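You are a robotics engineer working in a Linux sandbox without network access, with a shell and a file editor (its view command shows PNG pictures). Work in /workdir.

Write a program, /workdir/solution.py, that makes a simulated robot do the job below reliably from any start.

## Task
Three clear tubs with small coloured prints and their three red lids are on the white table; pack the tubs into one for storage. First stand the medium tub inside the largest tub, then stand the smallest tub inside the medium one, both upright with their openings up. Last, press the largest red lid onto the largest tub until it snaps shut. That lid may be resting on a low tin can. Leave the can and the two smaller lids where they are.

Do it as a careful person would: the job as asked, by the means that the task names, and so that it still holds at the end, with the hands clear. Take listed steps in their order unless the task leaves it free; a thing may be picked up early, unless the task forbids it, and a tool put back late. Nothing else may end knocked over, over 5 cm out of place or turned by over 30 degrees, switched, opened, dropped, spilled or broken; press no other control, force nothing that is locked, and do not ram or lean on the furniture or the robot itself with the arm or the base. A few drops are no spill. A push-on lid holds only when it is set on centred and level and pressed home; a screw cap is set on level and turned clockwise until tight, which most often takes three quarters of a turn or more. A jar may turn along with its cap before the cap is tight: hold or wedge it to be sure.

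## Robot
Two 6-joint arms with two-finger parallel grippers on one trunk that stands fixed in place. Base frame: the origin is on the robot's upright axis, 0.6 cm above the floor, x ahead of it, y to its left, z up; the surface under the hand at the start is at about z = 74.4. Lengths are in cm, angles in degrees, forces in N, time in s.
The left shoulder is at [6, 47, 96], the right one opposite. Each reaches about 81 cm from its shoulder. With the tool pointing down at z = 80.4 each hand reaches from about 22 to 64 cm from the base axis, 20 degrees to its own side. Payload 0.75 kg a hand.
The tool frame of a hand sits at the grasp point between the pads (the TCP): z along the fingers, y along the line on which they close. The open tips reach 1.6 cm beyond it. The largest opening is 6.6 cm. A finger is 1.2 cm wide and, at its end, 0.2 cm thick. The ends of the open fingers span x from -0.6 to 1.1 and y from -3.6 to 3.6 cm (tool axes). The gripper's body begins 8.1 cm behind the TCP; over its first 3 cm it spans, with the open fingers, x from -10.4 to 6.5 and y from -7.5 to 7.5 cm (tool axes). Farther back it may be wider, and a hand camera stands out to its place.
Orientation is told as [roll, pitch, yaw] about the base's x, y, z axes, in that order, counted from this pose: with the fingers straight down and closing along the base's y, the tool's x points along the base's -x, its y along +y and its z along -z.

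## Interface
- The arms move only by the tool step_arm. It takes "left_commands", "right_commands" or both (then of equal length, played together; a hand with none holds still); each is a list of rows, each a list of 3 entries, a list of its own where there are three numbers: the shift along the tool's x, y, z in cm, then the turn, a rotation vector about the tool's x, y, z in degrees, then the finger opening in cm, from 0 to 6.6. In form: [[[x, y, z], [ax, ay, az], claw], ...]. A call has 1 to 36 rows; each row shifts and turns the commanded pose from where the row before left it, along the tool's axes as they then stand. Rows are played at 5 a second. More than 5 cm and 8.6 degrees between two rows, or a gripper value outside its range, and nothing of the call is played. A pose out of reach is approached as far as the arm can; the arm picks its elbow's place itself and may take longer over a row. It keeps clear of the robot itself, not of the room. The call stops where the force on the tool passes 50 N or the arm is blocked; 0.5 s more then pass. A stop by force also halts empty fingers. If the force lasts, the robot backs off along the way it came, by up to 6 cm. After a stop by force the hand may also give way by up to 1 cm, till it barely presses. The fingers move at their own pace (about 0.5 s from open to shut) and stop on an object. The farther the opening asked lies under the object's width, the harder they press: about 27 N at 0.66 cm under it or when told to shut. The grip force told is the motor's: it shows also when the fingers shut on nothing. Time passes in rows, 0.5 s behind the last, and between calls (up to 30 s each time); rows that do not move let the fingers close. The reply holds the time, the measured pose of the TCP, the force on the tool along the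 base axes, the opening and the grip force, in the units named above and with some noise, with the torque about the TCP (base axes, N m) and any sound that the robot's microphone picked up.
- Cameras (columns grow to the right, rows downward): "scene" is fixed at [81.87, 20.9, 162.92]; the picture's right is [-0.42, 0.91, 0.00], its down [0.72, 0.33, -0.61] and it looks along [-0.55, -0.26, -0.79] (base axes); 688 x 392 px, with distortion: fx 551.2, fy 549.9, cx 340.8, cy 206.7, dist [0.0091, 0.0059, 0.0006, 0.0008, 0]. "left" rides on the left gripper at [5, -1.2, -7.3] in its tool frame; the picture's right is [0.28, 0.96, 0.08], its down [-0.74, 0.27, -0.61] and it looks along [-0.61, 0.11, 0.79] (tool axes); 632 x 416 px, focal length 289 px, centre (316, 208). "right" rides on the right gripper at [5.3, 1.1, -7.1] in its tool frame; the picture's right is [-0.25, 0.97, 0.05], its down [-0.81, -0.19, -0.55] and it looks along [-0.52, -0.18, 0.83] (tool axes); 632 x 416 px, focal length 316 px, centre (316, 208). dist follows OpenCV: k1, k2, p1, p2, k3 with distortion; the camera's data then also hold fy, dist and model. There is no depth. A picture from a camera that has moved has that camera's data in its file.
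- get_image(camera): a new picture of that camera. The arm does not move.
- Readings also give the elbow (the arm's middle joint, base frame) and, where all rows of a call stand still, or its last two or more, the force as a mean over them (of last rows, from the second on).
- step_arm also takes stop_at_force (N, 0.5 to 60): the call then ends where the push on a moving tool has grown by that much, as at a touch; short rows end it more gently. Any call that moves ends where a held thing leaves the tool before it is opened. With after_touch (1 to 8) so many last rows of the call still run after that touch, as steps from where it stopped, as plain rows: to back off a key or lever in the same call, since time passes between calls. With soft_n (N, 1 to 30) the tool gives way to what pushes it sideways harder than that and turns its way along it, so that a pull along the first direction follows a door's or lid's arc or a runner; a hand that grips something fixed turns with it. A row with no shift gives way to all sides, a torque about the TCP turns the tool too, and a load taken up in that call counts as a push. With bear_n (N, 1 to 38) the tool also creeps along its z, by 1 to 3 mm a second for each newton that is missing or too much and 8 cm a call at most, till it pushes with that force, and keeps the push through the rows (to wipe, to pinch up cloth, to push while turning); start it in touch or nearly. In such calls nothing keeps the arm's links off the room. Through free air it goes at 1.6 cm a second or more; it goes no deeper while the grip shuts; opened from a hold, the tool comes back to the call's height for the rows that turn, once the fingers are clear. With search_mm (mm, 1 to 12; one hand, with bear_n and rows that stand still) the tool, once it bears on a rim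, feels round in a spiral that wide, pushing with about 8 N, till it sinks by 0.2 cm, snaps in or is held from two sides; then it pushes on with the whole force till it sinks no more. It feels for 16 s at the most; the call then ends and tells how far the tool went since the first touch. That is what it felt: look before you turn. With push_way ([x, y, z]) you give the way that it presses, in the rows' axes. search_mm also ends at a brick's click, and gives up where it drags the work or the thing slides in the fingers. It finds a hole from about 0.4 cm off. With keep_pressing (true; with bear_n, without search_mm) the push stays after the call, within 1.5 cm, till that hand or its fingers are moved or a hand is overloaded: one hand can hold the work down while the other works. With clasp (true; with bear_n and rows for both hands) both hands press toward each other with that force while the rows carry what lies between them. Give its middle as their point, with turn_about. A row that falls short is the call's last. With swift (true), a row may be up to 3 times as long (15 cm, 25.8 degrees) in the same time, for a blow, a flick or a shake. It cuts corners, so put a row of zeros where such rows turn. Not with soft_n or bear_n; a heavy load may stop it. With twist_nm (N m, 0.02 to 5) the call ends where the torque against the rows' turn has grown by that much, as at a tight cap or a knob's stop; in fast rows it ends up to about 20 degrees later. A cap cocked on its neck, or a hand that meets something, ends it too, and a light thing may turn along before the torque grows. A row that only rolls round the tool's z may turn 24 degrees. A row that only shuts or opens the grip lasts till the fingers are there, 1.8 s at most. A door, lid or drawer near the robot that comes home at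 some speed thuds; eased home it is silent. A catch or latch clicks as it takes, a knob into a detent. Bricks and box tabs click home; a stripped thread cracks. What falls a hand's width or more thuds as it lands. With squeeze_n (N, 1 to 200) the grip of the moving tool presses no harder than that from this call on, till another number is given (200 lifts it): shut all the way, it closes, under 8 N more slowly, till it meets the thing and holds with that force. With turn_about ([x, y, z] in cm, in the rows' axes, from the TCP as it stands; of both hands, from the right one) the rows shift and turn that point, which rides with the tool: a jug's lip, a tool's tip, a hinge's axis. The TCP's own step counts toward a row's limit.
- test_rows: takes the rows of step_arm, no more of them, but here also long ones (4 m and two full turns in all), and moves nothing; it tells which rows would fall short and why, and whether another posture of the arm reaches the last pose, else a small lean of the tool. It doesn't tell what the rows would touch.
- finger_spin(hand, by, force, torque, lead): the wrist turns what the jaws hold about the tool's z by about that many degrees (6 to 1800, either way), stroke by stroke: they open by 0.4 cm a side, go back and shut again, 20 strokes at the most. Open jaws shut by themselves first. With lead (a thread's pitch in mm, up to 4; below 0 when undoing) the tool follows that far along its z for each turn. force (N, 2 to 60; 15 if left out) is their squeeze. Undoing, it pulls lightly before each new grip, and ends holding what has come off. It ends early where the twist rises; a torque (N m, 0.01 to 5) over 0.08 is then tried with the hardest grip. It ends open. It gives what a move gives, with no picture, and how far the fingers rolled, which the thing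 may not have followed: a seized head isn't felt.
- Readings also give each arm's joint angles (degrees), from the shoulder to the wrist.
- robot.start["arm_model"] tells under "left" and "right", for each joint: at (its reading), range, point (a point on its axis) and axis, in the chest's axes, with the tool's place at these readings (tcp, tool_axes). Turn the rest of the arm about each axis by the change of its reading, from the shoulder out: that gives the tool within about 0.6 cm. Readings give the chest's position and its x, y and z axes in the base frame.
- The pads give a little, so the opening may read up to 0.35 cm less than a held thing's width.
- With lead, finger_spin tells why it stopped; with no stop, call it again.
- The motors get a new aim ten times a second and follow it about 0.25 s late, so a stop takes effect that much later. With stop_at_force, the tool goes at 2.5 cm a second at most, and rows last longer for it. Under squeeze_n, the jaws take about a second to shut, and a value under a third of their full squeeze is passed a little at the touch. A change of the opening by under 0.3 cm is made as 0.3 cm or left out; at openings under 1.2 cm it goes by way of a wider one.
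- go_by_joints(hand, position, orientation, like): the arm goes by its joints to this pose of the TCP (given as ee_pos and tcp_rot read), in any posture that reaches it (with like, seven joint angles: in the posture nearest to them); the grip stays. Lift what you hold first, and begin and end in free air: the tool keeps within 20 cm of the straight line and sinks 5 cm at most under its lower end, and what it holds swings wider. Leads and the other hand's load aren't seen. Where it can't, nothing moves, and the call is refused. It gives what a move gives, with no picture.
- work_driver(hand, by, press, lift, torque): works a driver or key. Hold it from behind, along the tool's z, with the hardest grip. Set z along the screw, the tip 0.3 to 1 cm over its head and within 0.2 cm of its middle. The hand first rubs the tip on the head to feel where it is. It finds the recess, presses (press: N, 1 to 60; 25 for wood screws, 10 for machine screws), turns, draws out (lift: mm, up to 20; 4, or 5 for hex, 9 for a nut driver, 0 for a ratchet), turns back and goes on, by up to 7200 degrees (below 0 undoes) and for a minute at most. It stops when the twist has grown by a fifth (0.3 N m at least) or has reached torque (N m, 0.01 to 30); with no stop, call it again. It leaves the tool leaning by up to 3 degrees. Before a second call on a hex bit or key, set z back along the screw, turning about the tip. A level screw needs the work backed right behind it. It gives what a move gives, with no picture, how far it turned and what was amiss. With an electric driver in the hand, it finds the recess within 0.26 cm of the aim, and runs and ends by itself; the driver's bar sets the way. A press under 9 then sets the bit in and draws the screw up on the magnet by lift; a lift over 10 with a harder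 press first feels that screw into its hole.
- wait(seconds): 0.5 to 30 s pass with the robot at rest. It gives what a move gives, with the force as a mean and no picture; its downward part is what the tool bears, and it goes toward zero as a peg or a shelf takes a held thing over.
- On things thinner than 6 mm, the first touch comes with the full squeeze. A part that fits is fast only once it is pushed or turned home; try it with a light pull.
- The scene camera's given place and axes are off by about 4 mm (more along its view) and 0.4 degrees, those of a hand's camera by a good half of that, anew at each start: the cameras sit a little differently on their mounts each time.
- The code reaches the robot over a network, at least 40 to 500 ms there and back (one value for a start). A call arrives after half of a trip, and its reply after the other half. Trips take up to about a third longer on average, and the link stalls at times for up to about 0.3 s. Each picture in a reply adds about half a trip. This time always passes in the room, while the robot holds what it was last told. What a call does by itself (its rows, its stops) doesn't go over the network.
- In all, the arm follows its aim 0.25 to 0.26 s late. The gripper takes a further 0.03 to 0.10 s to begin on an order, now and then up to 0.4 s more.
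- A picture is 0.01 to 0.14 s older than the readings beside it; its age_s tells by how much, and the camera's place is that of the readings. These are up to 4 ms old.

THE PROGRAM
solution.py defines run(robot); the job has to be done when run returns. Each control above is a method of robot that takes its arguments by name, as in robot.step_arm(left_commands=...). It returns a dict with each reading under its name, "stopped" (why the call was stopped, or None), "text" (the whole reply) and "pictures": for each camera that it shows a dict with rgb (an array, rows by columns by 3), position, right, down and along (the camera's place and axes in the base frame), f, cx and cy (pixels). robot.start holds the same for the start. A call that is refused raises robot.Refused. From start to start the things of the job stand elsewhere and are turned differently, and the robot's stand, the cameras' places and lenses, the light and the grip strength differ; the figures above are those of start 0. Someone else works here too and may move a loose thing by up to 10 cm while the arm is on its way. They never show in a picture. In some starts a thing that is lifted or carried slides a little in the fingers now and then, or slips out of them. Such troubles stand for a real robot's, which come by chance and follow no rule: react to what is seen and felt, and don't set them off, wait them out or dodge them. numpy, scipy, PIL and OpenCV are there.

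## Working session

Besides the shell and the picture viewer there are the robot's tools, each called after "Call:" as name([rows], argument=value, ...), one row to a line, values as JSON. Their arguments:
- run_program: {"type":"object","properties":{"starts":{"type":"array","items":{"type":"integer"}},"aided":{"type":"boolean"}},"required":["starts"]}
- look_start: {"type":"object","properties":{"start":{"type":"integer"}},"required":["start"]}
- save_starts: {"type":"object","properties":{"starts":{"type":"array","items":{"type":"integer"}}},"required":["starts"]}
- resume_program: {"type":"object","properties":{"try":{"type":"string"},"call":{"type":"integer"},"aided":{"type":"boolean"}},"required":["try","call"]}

Start 0 reads:
time: 0.0
left_ee_pos: [34.25, 9.14, 101.15]
left_tcp_rot: [0.7, 0.4, 0.0]
left_contact_force: [0.6, 0.0, 0.8]
left_moment: [-0.02, -0.02, -0.03]
left_width: 6.6
left_gripper_force: 0.0
left_joint angles: [53.3, 23.7, 0.0, 66.2, -0.1, 90.9, 53.2]
left_elbow: [16.5, 33.0, 121.1]
right_ee_pos: [39.14, -20.63, 98.27]
right_tcp_rot: [-0.3, 0.5, 0.2]
right_contact_force: [0.1, 0.1, 0.5]
right_moment: [0.0, 0.0, 0.0]
right_width: 6.6
right_gripper_force: 0.0
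right_joint angles: [38.4, 14.1, 0.0, 86.3, 0.1, 80.3, 38.2]
right_elbow: [16.21, -38.9, 123.61]
chest position: [0.0, -0.01, 96.0]
chest axes: [[1.0, 0.0, 0.0], [0.0, 1.0, 0.0], [0.0, 0.0, 1.0]]
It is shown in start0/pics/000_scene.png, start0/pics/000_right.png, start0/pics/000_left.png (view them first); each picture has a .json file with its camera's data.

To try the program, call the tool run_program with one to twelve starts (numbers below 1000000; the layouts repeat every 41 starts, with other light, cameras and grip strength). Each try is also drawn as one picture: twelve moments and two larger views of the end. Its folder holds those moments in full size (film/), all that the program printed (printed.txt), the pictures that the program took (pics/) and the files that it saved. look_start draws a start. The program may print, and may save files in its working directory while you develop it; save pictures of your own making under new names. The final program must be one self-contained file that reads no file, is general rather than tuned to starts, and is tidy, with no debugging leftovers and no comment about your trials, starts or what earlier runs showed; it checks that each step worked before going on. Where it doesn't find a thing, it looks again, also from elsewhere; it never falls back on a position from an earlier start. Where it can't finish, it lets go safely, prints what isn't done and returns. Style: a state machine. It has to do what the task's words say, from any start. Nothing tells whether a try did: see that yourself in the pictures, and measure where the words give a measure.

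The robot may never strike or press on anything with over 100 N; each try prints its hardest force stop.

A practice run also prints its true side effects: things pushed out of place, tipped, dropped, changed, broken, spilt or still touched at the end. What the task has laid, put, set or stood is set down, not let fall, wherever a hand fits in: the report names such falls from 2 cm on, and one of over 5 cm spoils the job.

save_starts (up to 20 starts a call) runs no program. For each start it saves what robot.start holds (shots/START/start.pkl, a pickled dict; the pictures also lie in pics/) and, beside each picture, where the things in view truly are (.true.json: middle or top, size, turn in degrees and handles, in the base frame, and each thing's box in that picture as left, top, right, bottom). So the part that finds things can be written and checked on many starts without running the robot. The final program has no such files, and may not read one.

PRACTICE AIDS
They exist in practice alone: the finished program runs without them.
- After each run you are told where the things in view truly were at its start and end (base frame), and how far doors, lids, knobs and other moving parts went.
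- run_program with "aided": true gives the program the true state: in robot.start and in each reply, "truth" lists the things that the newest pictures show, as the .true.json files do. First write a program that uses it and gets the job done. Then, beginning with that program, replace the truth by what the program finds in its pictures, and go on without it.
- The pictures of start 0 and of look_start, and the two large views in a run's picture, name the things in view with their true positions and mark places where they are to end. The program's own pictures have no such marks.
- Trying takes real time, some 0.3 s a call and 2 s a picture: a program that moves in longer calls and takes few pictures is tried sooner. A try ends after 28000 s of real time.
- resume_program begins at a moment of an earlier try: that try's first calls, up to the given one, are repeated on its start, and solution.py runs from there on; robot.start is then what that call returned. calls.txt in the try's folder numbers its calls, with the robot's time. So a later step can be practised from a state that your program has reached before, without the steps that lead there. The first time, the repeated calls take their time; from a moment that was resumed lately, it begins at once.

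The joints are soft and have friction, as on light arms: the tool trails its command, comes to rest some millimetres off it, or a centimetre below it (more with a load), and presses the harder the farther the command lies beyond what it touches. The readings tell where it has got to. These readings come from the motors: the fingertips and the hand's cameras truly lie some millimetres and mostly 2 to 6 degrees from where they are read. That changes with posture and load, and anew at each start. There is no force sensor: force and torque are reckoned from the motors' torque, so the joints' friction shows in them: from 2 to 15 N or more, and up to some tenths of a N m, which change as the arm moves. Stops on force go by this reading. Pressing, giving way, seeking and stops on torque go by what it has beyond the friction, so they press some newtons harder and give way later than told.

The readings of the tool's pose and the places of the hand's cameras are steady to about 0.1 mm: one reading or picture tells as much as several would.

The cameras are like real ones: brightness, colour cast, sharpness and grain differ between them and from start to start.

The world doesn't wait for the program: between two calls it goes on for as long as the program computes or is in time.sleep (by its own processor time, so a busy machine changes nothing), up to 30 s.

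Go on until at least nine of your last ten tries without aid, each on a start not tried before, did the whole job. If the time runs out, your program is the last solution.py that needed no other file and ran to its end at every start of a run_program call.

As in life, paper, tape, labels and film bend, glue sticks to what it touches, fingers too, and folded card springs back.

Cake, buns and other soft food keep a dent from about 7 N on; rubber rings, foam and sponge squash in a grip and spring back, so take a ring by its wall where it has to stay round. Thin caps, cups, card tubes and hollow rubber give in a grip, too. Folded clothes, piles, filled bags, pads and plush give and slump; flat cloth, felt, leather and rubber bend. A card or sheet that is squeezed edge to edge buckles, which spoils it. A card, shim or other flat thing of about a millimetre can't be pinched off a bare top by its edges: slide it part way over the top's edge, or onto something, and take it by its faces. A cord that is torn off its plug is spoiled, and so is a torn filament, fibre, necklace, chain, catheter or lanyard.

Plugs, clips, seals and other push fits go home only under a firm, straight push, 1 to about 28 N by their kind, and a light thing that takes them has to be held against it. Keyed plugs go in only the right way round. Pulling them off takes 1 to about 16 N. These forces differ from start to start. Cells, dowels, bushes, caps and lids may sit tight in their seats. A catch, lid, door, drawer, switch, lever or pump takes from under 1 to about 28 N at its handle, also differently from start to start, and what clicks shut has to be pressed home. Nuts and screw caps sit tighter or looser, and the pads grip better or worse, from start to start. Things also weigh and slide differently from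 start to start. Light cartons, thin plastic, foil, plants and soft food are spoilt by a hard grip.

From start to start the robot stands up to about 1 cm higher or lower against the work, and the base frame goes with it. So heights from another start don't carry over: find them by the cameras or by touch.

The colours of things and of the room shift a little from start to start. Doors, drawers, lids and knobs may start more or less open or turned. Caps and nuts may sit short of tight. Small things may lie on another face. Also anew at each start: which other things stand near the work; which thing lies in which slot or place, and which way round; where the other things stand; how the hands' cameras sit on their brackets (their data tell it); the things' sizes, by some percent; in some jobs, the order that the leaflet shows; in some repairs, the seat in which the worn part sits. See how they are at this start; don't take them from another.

View /workdir/start0/pics/000_scene.png

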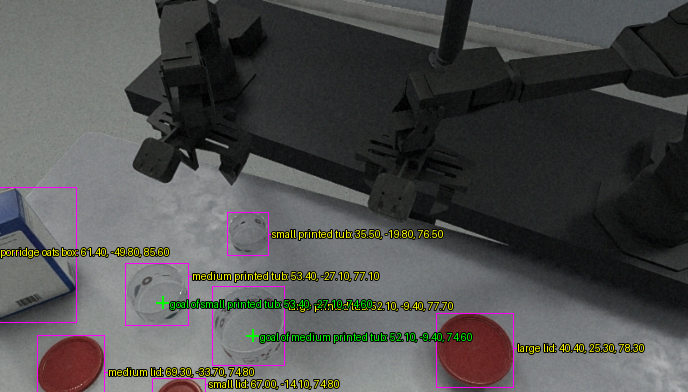

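View /workdir/start0/pics/000_right.png

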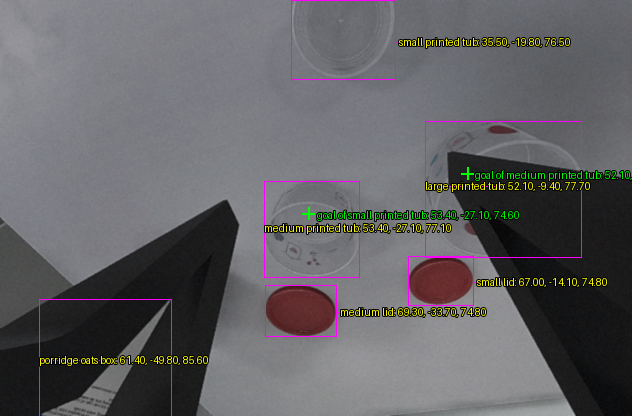

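View /workdir/start0/pics/000_left.png

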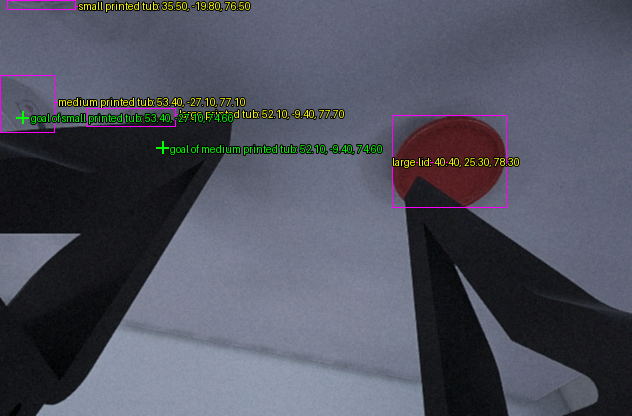

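```bash
cd /workdir; ls -laR . | head -50; for f in start0/pics/*.json; do echo $f; cat $f; echo; done; nproc; free -g; python3 -c "import cv2, numpy, scipy; print(cv2.__version__, numpy.__version__, scipy.__version__)"; pip list 2>/dev/null
```

```text
.:
total 16
drwxr-xr-x  4 agent agent 4096 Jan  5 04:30 .
drwxr-xr-x 22 root  root  4096 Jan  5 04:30 ..
drwxr-xr-x  2 agent agent 4096 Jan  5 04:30 pics
drwxr-xr-x  3 agent agent 4096 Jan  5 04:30 start0

./pics:
total 8
drwxr-xr-x 2 agent agent 4096 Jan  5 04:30 .
drwxr-xr-x 4 agent agent 4096 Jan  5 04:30 ..

./start0:
total 12
drwxr-xr-x 3 agent agent 4096 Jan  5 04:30 .
drwxr-xr-x 4 agent agent 4096 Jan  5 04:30 ..
drwxr-xr-x 2 agent agent 4096 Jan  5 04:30 pics

./start0/pics:
total 1124
drwxr-xr-x 2 agent agent   4096 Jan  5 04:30 .
drwxr-xr-x 3 agent agent   4096 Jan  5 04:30 ..
-rw-r--r-- 1 agent agent    195 Jan  1  1970 000_left.json
-rw-r--r-- 1 agent agent 375036 Jan  1  1970 000_left.png
-rw-r--r-- 1 agent agent    196 Jan  1  1970 000_right.json
-rw-r--r-- 1 agent agent 337779 Jan  1  1970 000_right.png
-rw-r--r-- 1 agent agent    272 Jan  1  1970 000_scene.json
-rw-r--r-- 1 agent agent 412641 Jan  1  1970 000_scene.png
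start0/pics/000_left.json
{"position": [29.3, 7.97, 108.49], "right": [-0.2765, 0.9583, -0.0723], "down": [0.7495, 0.2622, 0.6078], "along": [0.6014, 0.1139, -0.7908], "f": 289.4, "cx": 316.0, "cy": 208.0, "age_s": 0.035}
start0/pics/000_right.json
{"position": [33.94, -19.54, 105.51], "right": [0.248, 0.9672, -0.0547], "down": [0.821, -0.1799, 0.542], "along": [0.5143, -0.1792, -0.8386], "f": 316.4, "cx": 316.0, "cy": 208.0, "age_s": 0.044}
start0/pics/000_scene.json
{"position": [81.87, 20.9, 162.92], "right": [-0.4209, 0.9071, 0.0], "down": [0.7208, 0.3344, -0.6072], "along": [-0.5508, -0.2556, -0.7946], "f": 551.2, "cx": 340.8, "cy": 206.7, "fy": 549.9, "dist": [0.0091, 0.0059, 0.0006, 0.0008, 0], "model": "radial", "age_s": 0.029}
2
               total        used        free      shared  buff/cache   available
Mem:               3           0           3           0           0           3
Swap:              0           0           0
4.12.0 2.3.5 1.16.1
```

Call:
save_starts(starts=[0,1,2,3,4,5,6,7,8,9,10,11,12,13,14,15,16,17,18,19])

```text
shots/0: start.pkl, pics/000_scene.true.json, pics/000_right.true.json, pics/000_left.true.json
shots/1: start.pkl, pics/000_scene.true.json, pics/000_right.true.json, pics/000_left.true.json
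shots/2: start.pkl, pics/000_scene.true.json, pics/000_right.true.json, pics/000_left.true.json
shots/3: start.pkl, pics/000_scene.true.json, pics/000_right.true.json, pics/000_left.true.json
shots/4: start.pkl, pics/000_scene.true.json, pics/000_right.true.json, pics/000_left.true.json
shots/5: start.pkl, pics/000_scene.true.json, pics/000_right.true.json, pics/000_left.true.json
shots/6: start.pkl, pics/000_scene.true.json, pics/000_right.true.json, pics/000_left.true.json
shots/7: start.pkl, pics/000_scene.true.json, pics/000_right.true.json, pics/000_left.true.json
shots/8: start.pkl, pics/000_scene.true.json, pics/000_right.true.json, pics/000_left.true.json
shots/9: start.pkl, pics/000_scene.true.json, pics/000_right.true.json, pics/000_left.true.json
shots/10: start.pkl, pics/000_scene.true.json, pics/000_right.true.json, pics/000_left.true.json
shots/11: start.pkl, pics/000_scene.true.json, pics/000_right.true.json, pics/000_left.true.json
shots/12: start.pkl, pics/000_scene.true.json, pics/000_right.true.json, pics/000_left.true.json
shots/13: start.pkl, pics/000_scene.true.json, pics/000_right.true.json, pics/000_left.true.json
shots/14: start.pkl, pics/000_scene.true.json, pics/000_right.true.json, pics/000_left.true.json
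shots/15: start.pkl, pics/000_scene.true.json, pics/000_right.true.json, pics/000_left.true.json
shots/16: start.pkl, pics/000_scene.true.json, pics/000_right.true.json, pics/000_left.true.json
shots/17: start.pkl, pics/000_scene.true.json, pics/000_right.true.json, pics/000_left.true.json
shots/18: start.pkl, pics/000_scene.true.json, pics/000_right.true.json, pics/000_left.true.json
shots/19: start.pkl, pics/000_scene.true.json, pics/000_right.true.json, pics/000_left.true.json
```

```bash
cd /workdir; ls shots/0 shots/0/pics; cat shots/0/pics/000_scene.true.json; echo; python3 -c "
import pickle
d=pickle.load(open('shots/0/start.pkl','rb'))
for k,v in d.items():
    if k=='pictures':
        for c,p in v.items(): print(c,{a:(b if a!='rgb' else (b.shape,b.dtype)) for a,b in p.items()})
    else: print(k,':',v)
"; python3 --version; which gcc g++ cc clang; python3 -c "import torch" ; python3 -c "import sklearn"; python3 -c "import matplotlib"; python3 -c "import numba"; lscpu | head -30
```

```text
shots/0:
pics
start.pkl

shots/0/pics:
000_left.json
000_left.png
000_left.true.json
000_right.json
000_right.png
000_right.true.json
000_scene.json
000_scene.png
000_scene.true.json
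{"time_s": 0.0, "things": [{"name": "medium printed tub", "centre": [53.4, -27.1, 77.1], "size": [9.6, 9.6, 5.6], "yaw": -178.0, "tilt": 0, "foot_top_z": [74.3, 79.9], "box": [125, 263, 188, 325]}, {"name": "tub large", "top": [52.1, -9.4, 74.6], "size": [9.1, 9.1], "yaw": 138.0}, {"name": "small printed tub", "centre": [35.5, -19.8, 76.5], "size": [7.3, 7.3, 4.4], "yaw": -49.0, "tilt": 0, "foot_top_z": [74.3, 78.7], "box": [227, 212, 268, 255]}, {"name": "tub medium", "top": [53.4, -27.1, 74.6], "size": [7.6, 7.6], "yaw": -178.0}, {"name": "large printed tub", "centre": [52.1, -9.4, 77.7], "size": [11.5, 11.5, 6.8], "yaw": 138.0, "tilt": 0, "foot_top_z": [74.3, 81.1], "box": [212, 286, 284, 365]}, {"name": "large lid", "centre": [40.4, 25.3, 78.3], "size": [12.1, 12.1, 1.0], "yaw": -70.0, "tilt": 0, "foot_top_z": [77.8, 78.8], "box": [436, 313, 513, 387]}, {"name": "small lid", "centre": [67.0, -14.1, 74.8], "size": [7.9, 7.9, 1.0], "yaw": -123.0, "tilt": 0, "foot_top_z": [74.3, 75.3], "box": [152, 378, 205, 415]}, {"name": "porridge oats box", "centre": [61.4, -49.8, 85.6], "size": [15.0, 7.0, 22.5], "yaw": -40.0, "tilt": 0, "foot_top_z": [74.4, 96.8], "box": [-30, 187, 76, 322]}, {"name": "medium lid", "centre": [69.3, -33.7, 74.8], "size": [10.2, 10.2, 1.0], "yaw": -102.0, "tilt": 0, "foot_top_z": [74.3, 75.3], "box": [37, 335, 104, 398]}]}
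stopped : None
text : time: 0.0
left_ee_pos: [34.25, 9.14, 101.15]
left_tcp_rot: [0.7, 0.4, 0.0]
left_contact_force: [0.6, 0.0, 0.8]
left_moment: [-0.02, -0.02, -0.03]
left_width: 6.6
left_gripper_force: 0.0
left_joint angles: [53.3, 23.7, 0.0, 66.2, -0.1, 90.9, 53.2]
left_elbow: [16.5, 33.0, 121.1]
right_ee_pos: [39.14, -20.63, 98.27]
right_tcp_rot: [-0.3, 0.5, 0.2]
right_contact_force: [0.1, 0.1, 0.5]
right_moment: [0.0, 0.0, 0.0]
right_width: 6.6
right_gripper_force: 0.0
right_joint angles: [38.4, 14.1, 0.0, 86.3, 0.1, 80.3, 38.2]
right_elbow: [16.21, -38.9, 123.61]
chest position: [0.0, -0.01, 96.0]
chest axes: [[1.0, 0.0, 0.0], [0.0, 1.0, 0.0], [0.0, 0.0, 1.0]]
time : 0.0
left_ee_pos : [34.25, 9.14, 101.15]
left_tcp_rot : [0.7, 0.4, 0.0]
left_contact_force : [0.6, 0.0, 0.8]
left_moment : [-0.02, -0.02, -0.03]
left_width : 6.6
left_gripper_force : 0.0
left_joint angles : [53.3, 23.7, 0.0, 66.2, -0.1, 90.9, 53.2]
left_elbow : [16.5, 33.0, 121.1]
right_ee_pos : [39.14, -20.63, 98.27]
right_tcp_rot : [-0.3, 0.5, 0.2]
right_contact_force : [0.1, 0.1, 0.5]
right_moment : [0.0, 0.0, 0.0]
right_width : 6.6
right_gripper_force : 0.0
right_joint angles : [38.4, 14.1, 0.0, 86.3, 0.1, 80.3, 38.2]
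right_elbow : [16.21, -38.9, 123.61]
chest position : [0.0, -0.01, 96.0]
chest axes : [[1.0, 0.0, 0.0], [0.0, 1.0, 0.0], [0.0, 0.0, 1.0]]
scene {'position': array([ 81.87,  20.9 , 162.92]), 'right': array([-0.4209,  0.9071,  0.    ]), 'down': array([ 0.7208,  0.3344, -0.6072]), 'along': array([-0.5508, -0.2556, -0.7946]), 'f': 551.2, 'cx': 340.8, 'cy': 206.7, 'fy': 549.9, 'dist': array([0.0091, 0.0059, 0.0006, 0.0008, 0.    ]), 'model': 'radial', 'age_s': 0.029, 'rgb': ((392, 688, 3), dtype('uint8'))}
right {'position': array([ 33.94, -19.54, 105.51]), 'right': array([ 0.248 ,  0.9672, -0.0547]), 'down': array([ 0.821 , -0.1799,  0.542 ]), 'along': array([ 0.5143, -0.1792, -0.8386]), 'f': 316.4, 'cx': 316.0, 'cy': 208.0, 'age_s': 0.044, 'rgb': ((416, 632, 3), dtype('uint8'))}
left {'position': array([ 29.3 ,   7.97, 108.49]), 'right': array([-0.2765,  0.9583, -0.0723]), 'down': array([0.7495, 0.2622, 0.6078]), 'along': array([ 0.6014,  0.1139, -0.7908]), 'f': 289.4, 'cx': 316.0, 'cy': 208.0, 'age_s': 0.035, 'rgb': ((416, 632, 3), dtype('uint8'))}
arm_model : {'left': {'at': [53.3, 23.7, 0.0, 66.22, -0.08, 90.91, 53.23], 'range': [[-175.0, 175.0], [-104.0, 70.0], [0.0, 0.0], [2.0, 178.0], [-175.0, 175.0], [-105.0, 126.0], [-175.0, 175.0]], 'point': [[6.0, 47.0, -4.8], [6.0, 47.0, 0.0], [6.0, 47.0, 0.0], [16.47, 32.96, 25.08], [28.42, 16.93, 25.11], [34.39, 8.91, 25.12], [34.32, 9.04, 14.65]], 'axis': [[0.0, 0.0, -1.0], [0.8018, 0.5977, 0.0], [0.0, 0.0, 0.0], [0.8018, 0.5977, 0.0], [-0.5977, 0.8018, -0.0014], [0.8018, 0.5977, 0.0014], [0.0075, -0.0124, 0.9999]], 'slides': [False, False, False, False, False, False, False], 'tcp': [34.25, 9.16, 5.15], 'tool_axes': [[-1.0, 0.0003, 0.0067], [0.0003, 0.9999, 0.0124], [-0.0067, 0.0124, -0.9999]]}, 'right': {'at': [38.44, 14.08,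 0.0, 86.31, 0.09, 80.28, 38.2], 'range': [[-175.0, 175.0], [-104.0, 70.0], [0.0, 0.0], [2.0, 178.0], [-175.0, 175.0], [-105.0, 126.0], [-175.0, 175.0]], 'point': [[6.0, -47.0, -4.81], [6.0, -47.0, 0.0], [6.0, -47.0, 0.0], [16.24, -38.87, 27.65], [31.65, -26.64, 24.04], [39.36, -20.53, 22.24], [39.25, -20.59, 11.76]], 'axis': [[0.0, 0.0, 1.0], [-0.6217, 0.7833, 0.0], [0.0, 0.0, 0.0], [-0.6217, 0.7833, 0.0], [0.7704, 0.6115, -0.1804], [-0.6214, 0.7835, 0.0016], [-0.0101, -0.0061, -0.9999]], 'slides': [False, False, False, False, False, False, False], 'tcp': [39.16, -20.65, 2.27], 'tool_axes': [[-1.0, -0.003, 0.0094], [-0.003, 1.0, -0.006], [-0.0093, -0.0061, -0.9999]]}}
Python 3.13.15which: no gcc in (/usr/local/sbin:/usr/local/bin:/usr/sbin:/usr/bin:/sbin:/bin)
which: no g++ in (/usr/local/sbin:/usr/local/bin:/usr/sbin:/usr/bin:/sbin:/bin)
which: no cc in (/usr/local/sbin:/usr/local/bin:/usr/sbin:/usr/bin:/sbin:/bin)
which: no clang in (/usr/local/sbin:/usr/local/bin:/usr/sbin:/usr/bin:/sbin:/bin)
Traceback (most recent call last):
  File "<string>", line 1, in <module>
    import torch
ModuleNotFoundError: No module named 'torch'
Traceback (most recent call last):
  File "<string>", line 1, in <module>
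    import sklearn
ModuleNotFoundError: No module named 'sklearn'
Traceback (most recent call last):
  File "<string>", line 1, in <module>
    import matplotlib
ModuleNotFoundError: No module named 'matplotlib'
Traceback (most recent call last):
  File "<string>", line 1, in <module>
    import numba
ModuleNotFoundError: No module named 'numba'
bash: lscpu: command not found
```

```bash
cd /workdir; mkdir -p dev; cat > dev/common.py <<'E'
import pickle, json, glob, os, numpy as np, cv2
def load(s):
    d=pickle.load(open(f'/workdir/shots/{s}/start.pkl','rb'))
    T={}
    for c in ['scene','left','right']:
        for t in json.load(open(f'/workdir/shots/{s}/pics/000_{c}.true.json'))['things']:
            T.setdefault(t['name'],t)
    return d,T
def save(p,rgb): cv2.imwrite(p,np.ascontiguousarray(rgb[...,::-1]) if rgb.ndim==3 else rgb)
def grid(ims,n):
    h=max(i.shape[0] for i in ims); w=max(i.shape[1] for i in ims)
    r=(len(ims)+n-1)//n
    G=np.zeros((r*h,n*w,3),np.uint8)
    for k,i in enumerate(ims):
        if i.ndim==2: i=np.dstack([i]*3)
        G[k//n*h:k//n*h+i.shape[0],k%n*w:k%n*w+i.shape[1]]=i
    return G
E
cd dev; python3 -c "
from common import *
for s in range(20):
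    d,T=load(s)
    print('==',s,d['left_ee_pos'],d['right_ee_pos'],d['pictures']['scene']['position'],d['pictures']['scene']['along'],d['pictures']['scene']['f'],[d['pictures'][c]['rgb'].shape[:2] for c in d['pictures']])
    for n,t in sorted(T.items()):
        if 'centre' in t: print('   ',n,t['centre'],t['size'],t['tilt'],t['foot_top_z'])
for k in range(0,20,6):
    save(f'g{k}.png',grid([load(s)[0]['pictures']['scene']['rgb'] for s in range(k,min(20,k+6))],2))
"
```

```text
== 0 [34.25, 9.14, 101.15] [39.14, -20.63, 98.27] [ 81.87  20.9  162.92] [-0.5508 -0.2556 -0.7946] 551.2 [(392, 688), (416, 632), (416, 632)]
    large lid [40.4, 25.3, 78.3] [12.1, 12.1, 1.0] 0 [77.8, 78.8]
    large printed tub [52.1, -9.4, 77.7] [11.5, 11.5, 6.8] 0 [74.3, 81.1]
    medium lid [69.3, -33.7, 74.8] [10.2, 10.2, 1.0] 0 [74.3, 75.3]
    medium printed tub [53.4, -27.1, 77.1] [9.6, 9.6, 5.6] 0 [74.3, 79.9]
    porridge oats box [61.4, -49.8, 85.6] [15.0, 7.0, 22.5] 0 [74.4, 96.8]
    small lid [67.0, -14.1, 74.8] [7.9, 7.9, 1.0] 0 [74.3, 75.3]
    small printed tub [35.5, -19.8, 76.5] [7.3, 7.3, 4.4] 0 [74.3, 78.7]
== 1 [33.1, 12.65, 102.57] [31.05, -73.43, 103.36] [ 52.53 -97.41 157.52] [-0.1039  0.7176 -0.6886] 430.1 [(392, 688), (416, 632), (416, 632)]
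    can of tuna [46.9, 24.2, 77.0] [8.5, 8.5, 3.8] 0 [75.1, 78.9]
    funnel [65.3, 27.6, 81.3] [13.5, 11.5, 12.5] 0 [75.1, 87.6]
    large lid [46.9, 24.2, 79.0] [12.1, 12.1, 1.0] 0 [78.6, 79.5]
    large printed tub [57.5, -0.7, 78.5] [11.5, 11.5, 6.8] 0 [75.1, 81.9]
    medium printed tub [66.1, -26.4, 77.9] [9.6, 9.6, 5.6] 0 [75.1, 80.7]
    porridge oats box [56.4, -56.6, 85.1] [14.0, 7.6, 20.0] 0 [75.1, 95.1]
    small printed tub [42.1, -13.6, 77.3] [7.3, 7.3, 4.4] 0 [75.1, 79.5]
== 2 [27.22, 10.2, 108.26] [26.42, -11.82, 108.47] [ 82.93  35.97 153.47] [-0.4907 -0.4363 -0.7542] 488.6 [(392, 688), (416, 632), (416, 632)]
    can of tuna [53.0, 21.8, 76.9] [8.5, 8.5, 3.8] 0 [75.0, 78.8]
    large lid [53.0, 21.8, 79.0] [12.1, 12.1, 1.0] 0 [78.5, 79.5]
    large printed tub [55.3, 1.8, 78.4] [11.5, 11.5, 6.8] 0 [75.0, 81.8]
    medium printed tub [58.2, -21.9, 77.8] [9.6, 9.6, 5.6] 0 [75.0, 80.6]
    small printed tub [43.0, -11.1, 77.2] [7.3, 7.3, 4.4] 0 [75.0, 79.4]
== 3 [37.87, 27.43, 104.49] [28.33, -6.17, 105.16] [ 76.37 -13.28 149.36] [-0.5608  0.2532 -0.7883] 461.7 [(392, 688), (416, 632), (416, 632)]
    can of tuna [39.6, 32.8, 75.9] [8.5, 8.5, 3.8] 0 [74.0, 77.8]
    large lid [39.6, 32.8, 78.0] [12.1, 12.1, 1.0] 0 [77.5, 78.4]
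    large printed tub [41.2, 16.0, 77.4] [11.5, 11.5, 6.8] 0 [74.0, 80.8]
    medium lid [60.3, -12.6, 74.5] [10.2, 10.2, 1.0] 0 [74.0, 75.0]
    medium printed tub [44.9, -3.7, 76.8] [9.6, 9.6, 5.6] 0 [74.0, 79.6]
    small lid [57.5, 3.6, 74.5] [7.9, 7.9, 1.0] 0 [74.0, 75.0]
    small printed tub [24.6, -9.4, 76.2] [7.3, 7.3, 4.4] 0 [74.0, 78.4]
== 4 [37.36, 40.75, 106.39] [39.58, -47.05, 103.64] [ 90.38 -24.31 174.51] [-0.5564  0.2431 -0.7946] 537.8 [(392, 688), (416, 632), (416, 632)]
    can of tuna [24.3, 42.8, 76.4] [8.5, 8.5, 3.8] 0 [74.5, 78.3]
    large lid [24.3, 42.8, 78.5] [12.1, 12.1, 1.0] 0 [78.0, 78.9]
    large printed tub [43.4, 49.8, 77.9] [11.5, 11.5, 6.8] 0 [74.5, 81.3]
    medium printed tub [60.6, 20.0, 77.3] [9.6, 9.6, 5.6] 0 [74.5, 80.1]
    porridge oats box [41.9, 76.4, 85.8] [13.8, 7.5, 22.5] 0 [74.5, 97.0]
    small lid [67.2, 50.1, 75.0] [7.9, 7.9, 1.0] 0 [74.5, 75.5]
    small printed tub [43.8, 27.4, 76.7] [7.3, 7.3, 4.4] 0 [74.5, 78.9]
== 5 [28.77, -3.33, 97.38] [6.87, -82.77, 99.73] [ 75.12 -40.01 166.41] [-0.5432  0.0154 -0.8395] 470.1 [(392, 688), (416, 632), (416, 632)]Traceback (most recent call last):
  File "<string>", line 7, in <module>
    if 'centre' in t: print('   ',n,t['centre'],t['size'],t['tilt'],t['foot_top_z'])
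                                                ~^^^^^^^^
KeyError: 'size'
```

View /workdir/dev/g0.png

```text
The path /workdir/dev/g0.png does not exist. Please provide a valid path.
```

View /workdir/dev/g6.png

```text
The path /workdir/dev/g6.png does not exist. Please provide a valid path.
```

```bash
cd /workdir/dev; python3 -c "
from common import *
for s in range(5,20):
    d,T=load(s)
    print('==',s,d['left_ee_pos'],d['right_ee_pos'],d['pictures']['scene']['position'],d['pictures']['scene']['f'])
    print('   ',' | '.join(f\"{n} {t['centre']}\"+('' if ('lid' in n or 'tub' in n or 'tuna' in n) else str(t.get('size'))) for n,t in sorted(T.items()) if 'centre' in t))
for k in range(0,20,6):
    save(f'g{k}.png',grid([load(s)[0]['pictures']['scene']['rgb'] for s in range(k,min(20,k+6))],2))
"
```

```text
== 5 [28.77, -3.33, 97.38] [6.87, -82.77, 99.73] [ 75.12 -40.01 166.41] 470.1
    kitchen scale tare button [61.5, 14.8, 77.7]None | large lid [52.6, -22.6, 79.7] | large printed tub [50.7, -51.4, 79.2] | medium lid [34.2, -79.9, 76.2] | medium printed tub [16.3, -66.5, 78.6] | porridge oats box [-9.8, -77.3, 86.5][13.1, 6.9, 21.5] | small printed tub [27.5, -34.4, 78.0] | washing-up liquid [35.5, -61.4, 83.1][7.2, 7.2, 14.7] | washing-up liquid pump [34.5, -62.0, 93.7]None
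== 6 [34.76, 6.59, 96.51] [41.1, -32.6, 107.52] [-27.68 -38.55 155.16] 529.7
    can of tuna [42.7, 18.4, 76.7] | funnel [71.1, -4.5, 81.1][13.5, 11.5, 12.5] | kitchen roll [56.2, -55.6, 86.3][11.2, 11.2, 23.0] | large lid [42.7, 18.4, 78.8] | large printed tub [44.8, -9.8, 78.2] | medium lid [61.1, -38.3, 75.3] | medium printed tub [45.4, -33.8, 77.6] | porridge oats box [41.8, -61.7, 85.8][13.2, 7.4, 21.9] | small lid [62.4, -18.8, 75.3] | small printed tub [24.0, -13.3, 77.0]
== 7 [28.88, -2.24, 97.43] [17.45, -81.22, 109.09] [  67.47 -106.79  176.42] 514.1
    large printed tub [47.5, -84.0, 79.2] | medium printed tub [18.6, -109.4, 78.6] | small printed tub [11.2, -92.6, 78.0] | washing-up liquid [43.2, -60.1, 83.2][7.2, 7.2, 14.7] | washing-up liquid pump [43.5, -61.3, 93.7]None
== 8 [35.73, 21.7, 102.91] [39.41, -46.98, 102.31] [-36.   -59.64 145.95] 524.4
    can of tuna [47.9, 29.6, 77.7] | large lid [47.9, 29.6, 79.7] | large printed tub [34.6, 4.7, 79.2] | medium lid [54.7, -20.5, 76.2] | medium printed tub [34.6, -11.1, 78.6] | porridge oats box [47.1, -57.0, 85.8][13.0, 7.0, 20.1] | small lid [52.0, -0.9, 76.2] | small printed tub [21.8, -11.8, 78.0] | washing-up liquid [57.3, -40.7, 83.1][7.2, 7.2, 14.7] | washing-up liquid pump [56.5, -41.6, 93.7]None
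== 9 [33.34, 47.11, 101.76] [28.69, 3.97, 97.49] [ 93.54 -18.91 193.39] 524.4
    funnel [41.5, 73.9, 82.2][13.5, 11.5, 12.5] | large printed tub [60.1, 58.3, 79.3] | medium printed tub [73.7, 46.7, 78.7] | small printed tub [65.7, 38.5, 78.1]
== 10 [31.44, 16.31, 106.1] [33.84, -10.42, 99.55] [ 81.38  -7.97 154.  ] 414.7
    can of tuna [40.1, 18.7, 76.5] | kitchen roll [73.7, -5.4, 86.1][11.2, 11.2, 23.0] | large lid [40.1, 18.7, 78.6] | large printed tub [44.8, -2.1, 78.0] | medium lid [61.6, -15.4, 75.1] | medium printed tub [47.4, -16.1, 77.4] | porridge oats box [62.1, -35.4, 85.0][13.8, 6.8, 20.8] | small lid [63.2, 2.6, 75.1] | small printed tub [24.3, 10.6, 76.8]
== 11 [34.24, 9.05, 101.53] [41.62, -26.51, 102.59] [ 72.37  48.64 138.86] 488.3
    can of tuna [57.1, 11.6, 76.2] | kitchen roll [72.2, -17.1, 85.8][11.2, 11.2, 23.0] | large lid [57.1, 11.6, 78.3] | large printed tub [43.4, -2.3, 77.7] | medium lid [61.6, -27.9, 74.8] | medium printed tub [49.1, -20.8, 77.1] | porridge oats box [53.4, -62.7, 85.9][13.2, 7.0, 23.0] | small lid [60.8, -11.7, 74.8] | small printed tub [29.2, -18.4, 76.5] | washing-up liquid [61.5, -41.2, 81.7][7.2, 7.2, 14.7] | washing-up liquid pump [60.7, -42.1, 92.2]None
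== 12 [37.3, 18.79, 99.18] [49.97, -47.14, 98.57] [ 78.18  50.46 151.85] 478.9
    large lid [39.1, 25.1, 79.1] | large printed tub [61.1, 13.5, 78.5] | medium printed tub [54.7, -23.2, 77.9] | porridge oats box [64.2, -55.0, 85.4][14.3, 7.0, 20.6] | small printed tub [39.8, 5.0, 77.3]
== 13 [34.43, 8.29, 96.53] [43.8, -34.28, 102.43] [ 85.39   0.17 165.67] 496.4
    can of tuna [38.5, 28.2, 76.7] | large lid [38.5, 28.2, 78.8] | large printed tub [43.8, -8.7, 78.2] | medium lid [67.6, -31.6, 75.3] | medium printed tub [51.4, -27.2, 77.6] | porridge oats box [52.1, -51.6, 85.0][13.7, 7.6, 20.2] | small lid [64.2, -13.5, 75.3] | small printed tub [30.1, -23.9, 77.0] | washing-up liquid [66.1, -47.7, 82.2][7.2, 7.2, 14.7] | washing-up liquid pump [65.3, -48.6, 92.7]None
== 14 [28.44, 5.77, 105.6] [35.82, -21.64, 104.12] [ 86.21  35.31 152.88] 529.7
    can of tuna [52.4, 14.9, 76.6] | large lid [52.4, 14.9, 78.7] | large printed tub [54.4, -6.6, 78.1] | medium printed tub [62.6, -29.1, 77.5] | small printed tub [39.3, -1.0, 76.9] | washing-up liquid pump [65.4, -46.9, 92.6]None
== 15 [33.75, 24.69, 108.15] [39.53, -47.06, 103.61] [ 26.08 -62.84 162.77] 514.1
    can of tuna [38.2, 31.9, 76.7] | kitchen roll [65.8, 30.8, 86.3][11.2, 11.2, 23.0] | large lid [38.2, 31.9, 78.8] | large printed tub [48.4, 9.1, 78.2] | medium printed tub [45.0, -8.8, 77.6] | small printed tub [22.9, 9.2, 77.0]
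== 16 [34.45, 8.26, 104.28] [33.6, -24.96, 102.24] [ 95.13  12.94 158.64] 540.3
    can of tuna [56.1, 12.0, 77.6] | large lid [56.1, 12.0, 79.7] | large printed tub [62.1, -9.7, 79.1] | medium printed tub [66.3, -26.3, 78.5] | small printed tub [43.8, -5.6, 77.9]
== 17 [35.12, 22.8, 100.96] [34.17, -9.2, 104.2] [ 85.76  89.03 212.18] 540.3
    can of tuna [54.2, 25.9, 76.6] | large lid [54.2, 25.9, 78.6] | large printed tub [64.7, 11.7, 78.1] | medium printed tub [52.4, -25.3, 77.5] | small printed tub [54.1, 1.0, 76.9] | washing-up liquid [67.3, 35.9, 82.0][7.2, 7.2, 14.7] | washing-up liquid pump [66.1, 35.6, 92.6]None
== 18 [31.72, 15.86, 103.27] [33.08, -12.56, 101.1] [ 64.73 -46.23 156.65] 385.8
    can of tuna [40.0, 31.6, 77.4] | large lid [40.0, 31.6, 79.5] | large printed tub [47.5, 5.8, 78.9] | medium lid [65.8, -23.2, 76.0] | medium printed tub [48.4, -21.4, 78.3] | small lid [61.6, -4.1, 76.0] | small printed tub [26.3, 0.3, 77.7] | washing-up liquid pump [73.2, -31.3, 93.4]None
== 19 [32.33, 14.53, 104.0] [32.23, -14.58, 105.3] [ 88.71 -42.45 132.13] 472.2
    can of tuna [58.3, 16.8, 77.5] | large lid [58.3, 16.8, 79.5] | large printed tub [56.5, 2.1, 79.0] | medium printed tub [50.5, -16.0, 78.4] | small printed tub [40.1, -14.7, 77.8]
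```

View /workdir/dev/g0.png

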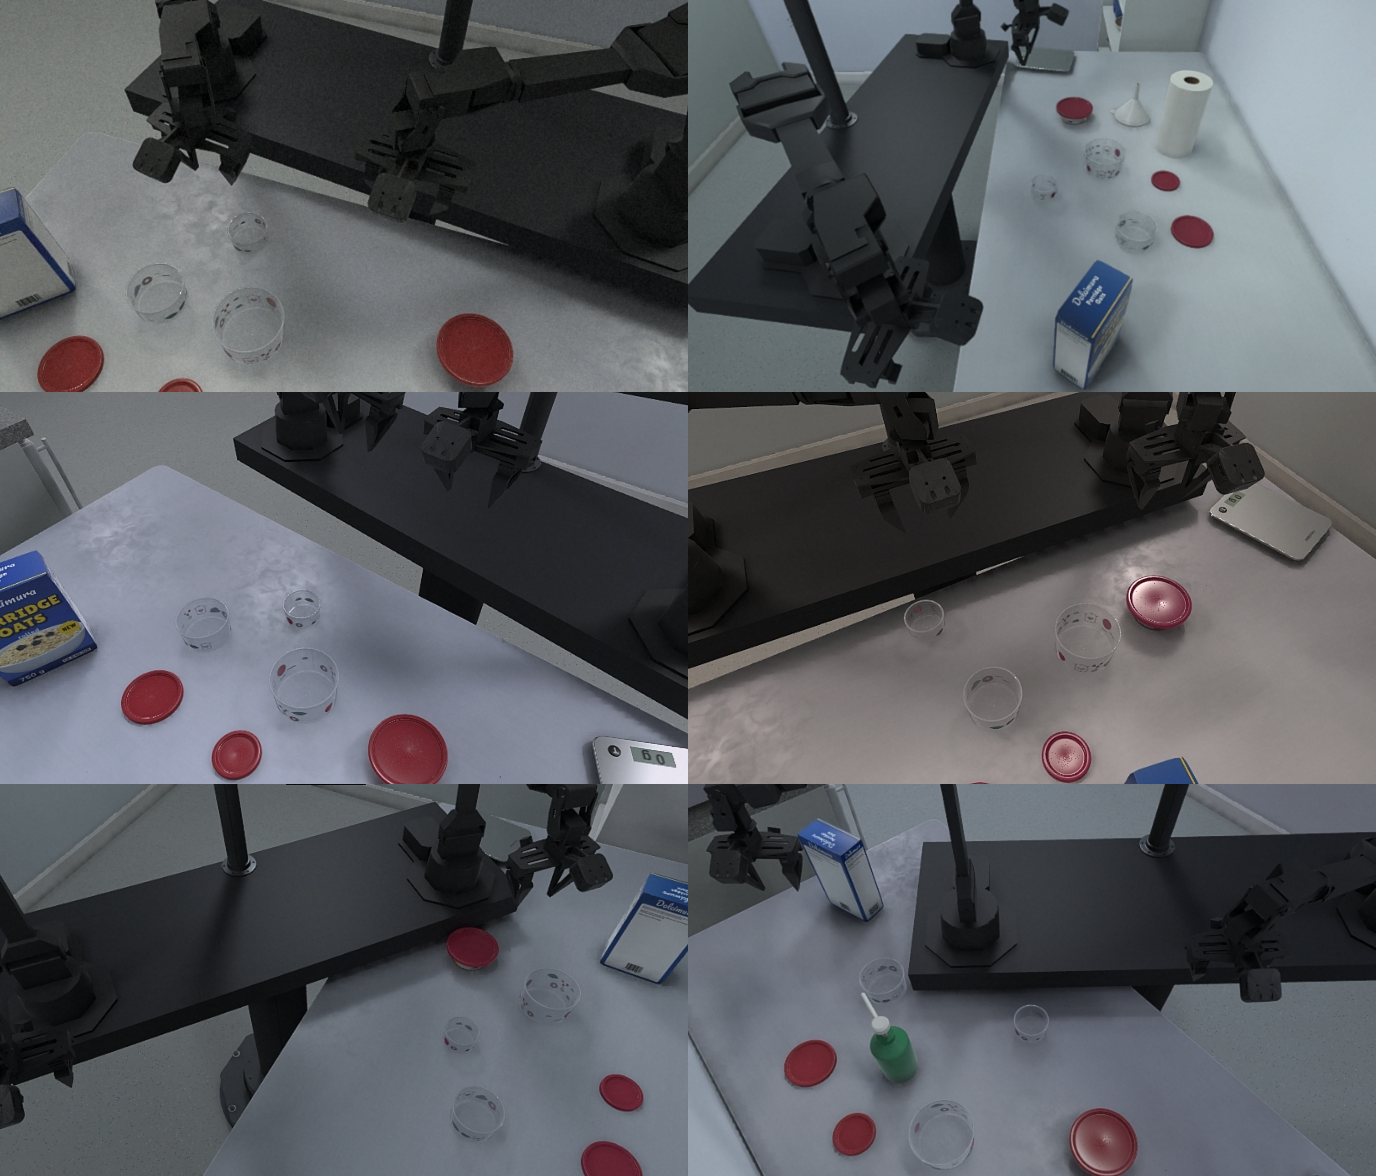

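View /workdir/dev/g6.png

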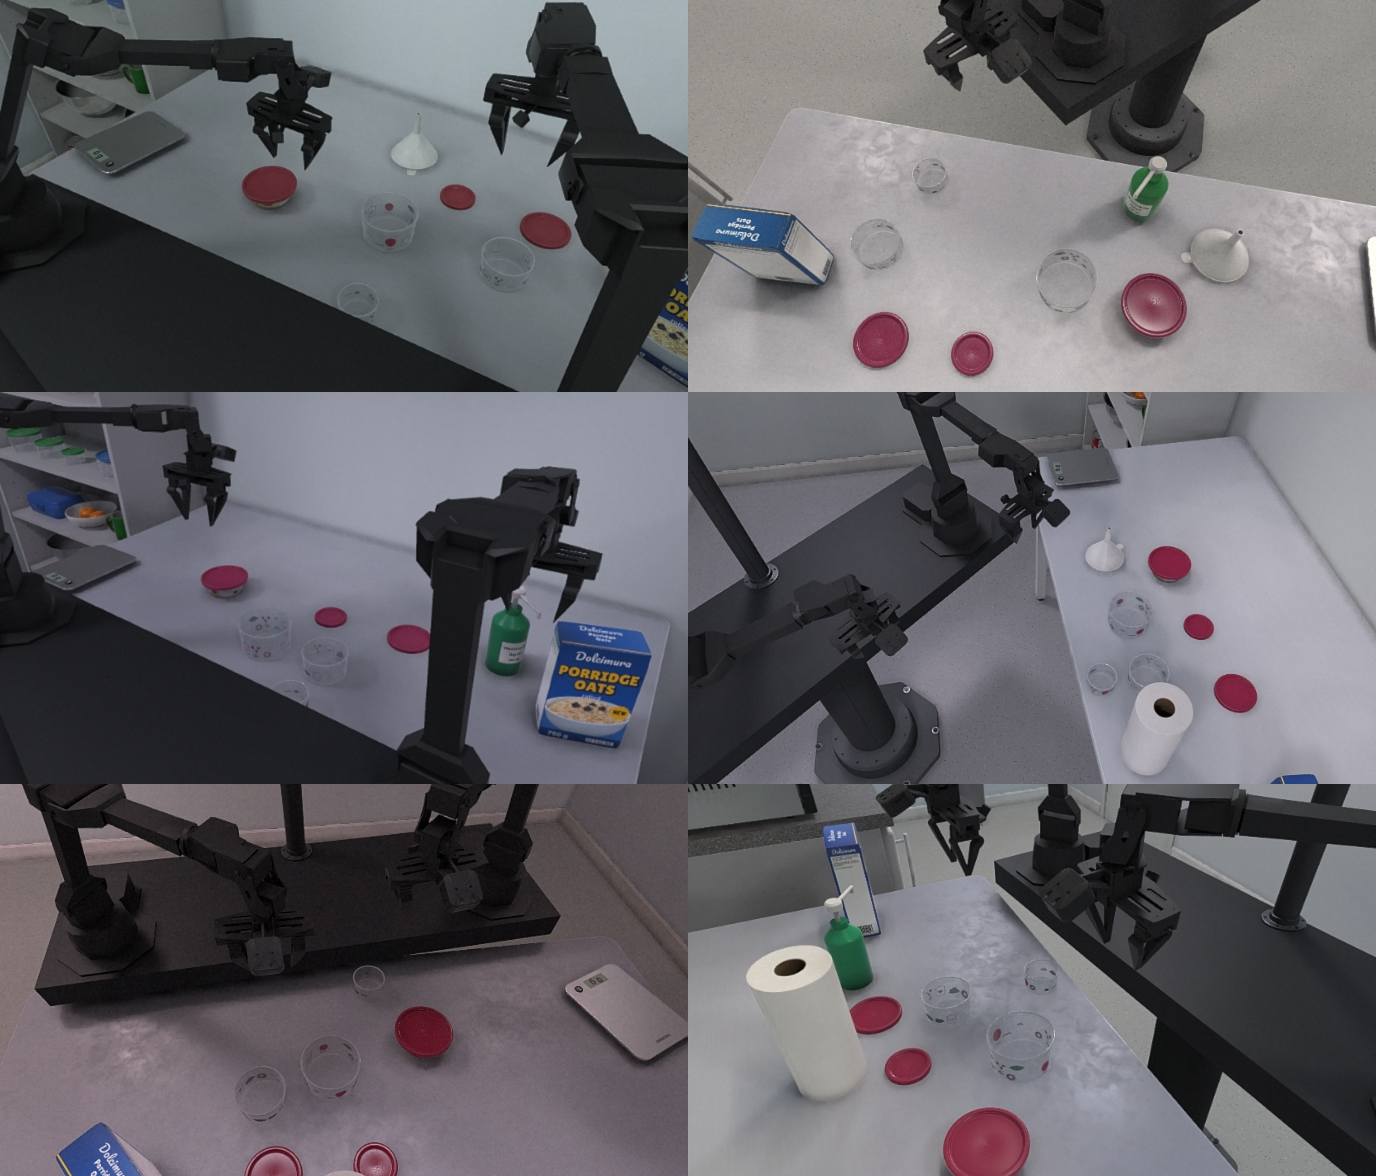

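View /workdir/dev/g12.png

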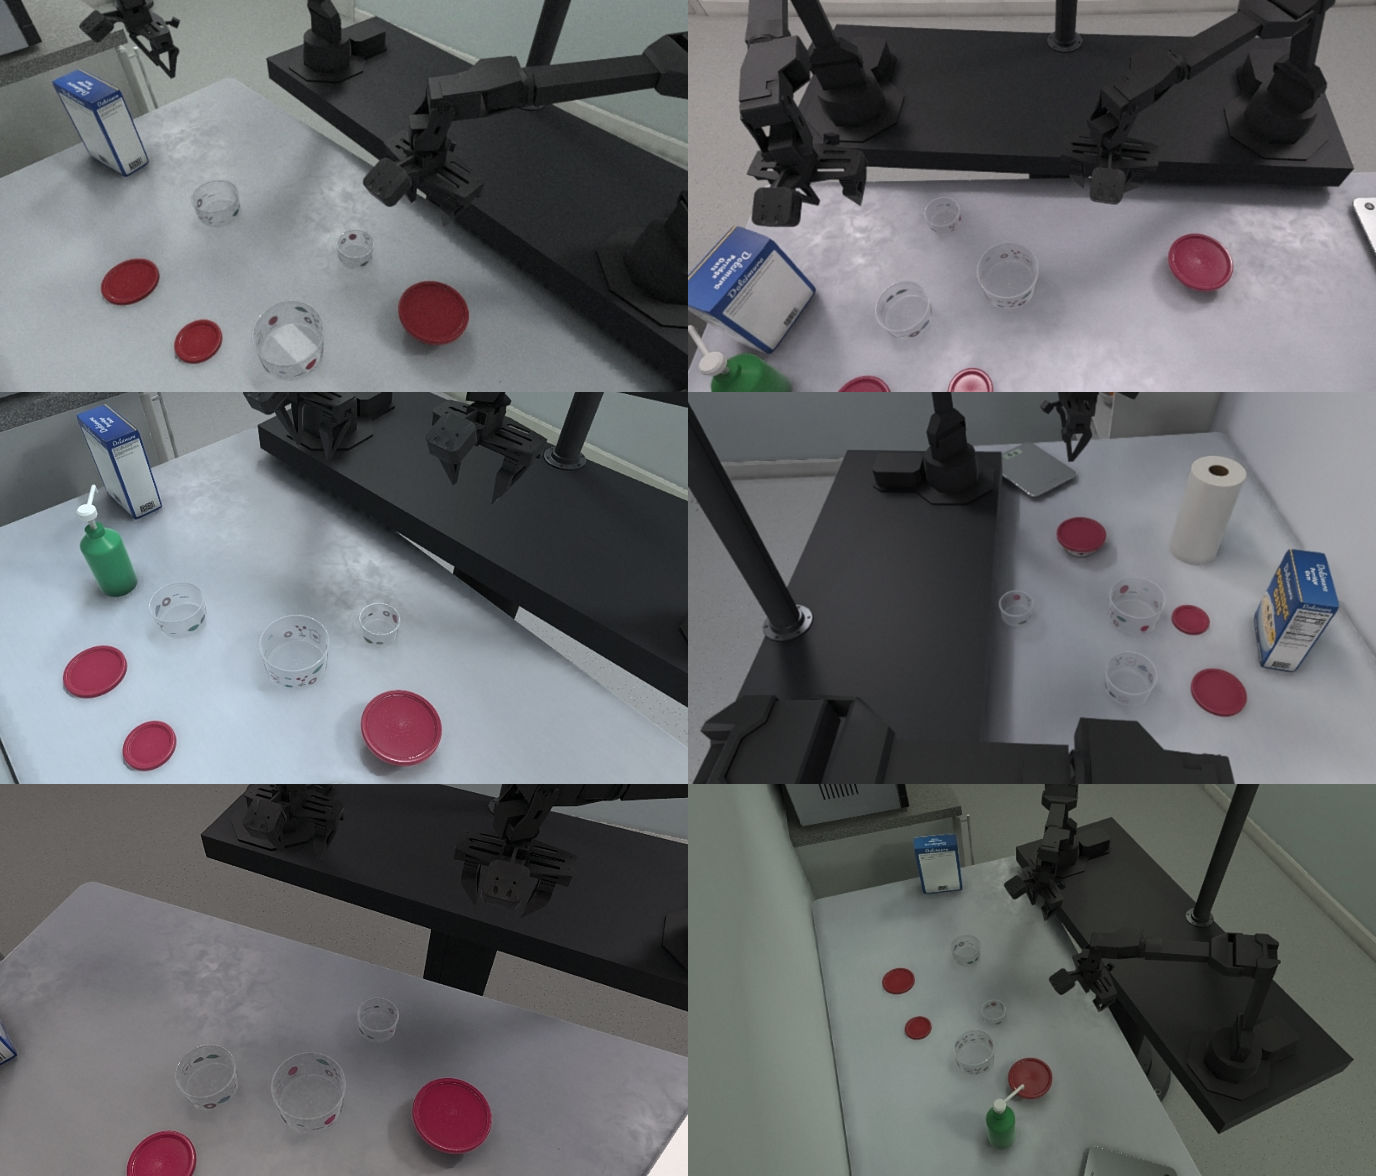

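Call:
save_starts(starts=[20,21,22,23,24,25,26,27,28,29,30,31,32,33,34,35,36,37,38,39])

```text
shots/20: start.pkl, pics/000_scene.true.json, pics/000_right.true.json, pics/000_left.true.json
shots/21: start.pkl, pics/000_scene.true.json, pics/000_right.true.json, pics/000_left.true.json
shots/22: start.pkl, pics/000_scene.true.json, pics/000_right.true.json, pics/000_left.true.json
shots/23: start.pkl, pics/000_scene.true.json, pics/000_right.true.json, pics/000_left.true.json
shots/24: start.pkl, pics/000_scene.true.json, pics/000_right.true.json, pics/000_left.true.json
shots/25: start.pkl, pics/000_scene.true.json, pics/000_right.true.json, pics/000_left.true.json
shots/26: start.pkl, pics/000_scene.true.json, pics/000_right.true.json, pics/000_left.true.json
shots/27: start.pkl, pics/000_scene.true.json, pics/000_right.true.json, pics/000_left.true.json
shots/28: start.pkl, pics/000_scene.true.json, pics/000_right.true.json, pics/000_left.true.json
shots/29: start.pkl, pics/000_scene.true.json, pics/000_right.true.json, pics/000_left.true.json
shots/30: start.pkl, pics/000_scene.true.json, pics/000_right.true.json, pics/000_left.true.json
shots/31: start.pkl, pics/000_scene.true.json, pics/000_right.true.json, pics/000_left.true.json
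shots/32: start.pkl, pics/000_scene.true.json, pics/000_right.true.json, pics/000_left.true.json
shots/33: start.pkl, pics/000_scene.true.json, pics/000_right.true.json, pics/000_left.true.json
shots/34: start.pkl, pics/000_scene.true.json, pics/000_right.true.json, pics/000_left.true.json
shots/35: start.pkl, pics/000_scene.true.json, pics/000_right.true.json, pics/000_left.true.json
shots/36: start.pkl, pics/000_scene.true.json, pics/000_right.true.json, pics/000_left.true.json
shots/37: start.pkl, pics/000_scene.true.json, pics/000_right.true.json, pics/000_left.true.json
shots/38: start.pkl, pics/000_scene.true.json, pics/000_right.true.json, pics/000_left.true.json
shots/39: start.pkl, pics/000_scene.true.json, pics/000_right.true.json, pics/000_left.true.json
```

Call:
save_starts(starts=[40,41,42,43,44,45,46,47,48,49,50,51,52,53,54,55,56,57,58,59])

```text
shots/40: start.pkl, pics/000_scene.true.json, pics/000_right.true.json, pics/000_left.true.json
shots/41: start.pkl, pics/000_scene.true.json, pics/000_right.true.json, pics/000_left.true.json
shots/42: start.pkl, pics/000_scene.true.json, pics/000_right.true.json, pics/000_left.true.json
shots/43: start.pkl, pics/000_scene.true.json, pics/000_right.true.json, pics/000_left.true.json
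shots/44: start.pkl, pics/000_scene.true.json, pics/000_right.true.json, pics/000_left.true.json
shots/45: start.pkl, pics/000_scene.true.json, pics/000_right.true.json, pics/000_left.true.json
shots/46: start.pkl, pics/000_scene.true.json, pics/000_right.true.json, pics/000_left.true.json
shots/47: start.pkl, pics/000_scene.true.json, pics/000_right.true.json, pics/000_left.true.json
shots/48: start.pkl, pics/000_scene.true.json, pics/000_right.true.json, pics/000_left.true.json
shots/49: start.pkl, pics/000_scene.true.json, pics/000_right.true.json, pics/000_left.true.json
shots/50: start.pkl, pics/000_scene.true.json, pics/000_right.true.json, pics/000_left.true.json
shots/51: start.pkl, pics/000_scene.true.json, pics/000_right.true.json, pics/000_left.true.json
shots/52: start.pkl, pics/000_scene.true.json, pics/000_right.true.json, pics/000_left.true.json
shots/53: start.pkl, pics/000_scene.true.json, pics/000_right.true.json, pics/000_left.true.json
shots/54: start.pkl, pics/000_scene.true.json, pics/000_right.true.json, pics/000_left.true.json
shots/55: start.pkl, pics/000_scene.true.json, pics/000_right.true.json, pics/000_left.true.json
shots/56: start.pkl, pics/000_scene.true.json, pics/000_right.true.json, pics/000_left.true.json
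shots/57: start.pkl, pics/000_scene.true.json, pics/000_right.true.json, pics/000_left.true.json
shots/58: start.pkl, pics/000_scene.true.json, pics/000_right.true.json, pics/000_left.true.json
shots/59: start.pkl, pics/000_scene.true.json, pics/000_right.true.json, pics/000_left.true.json
```

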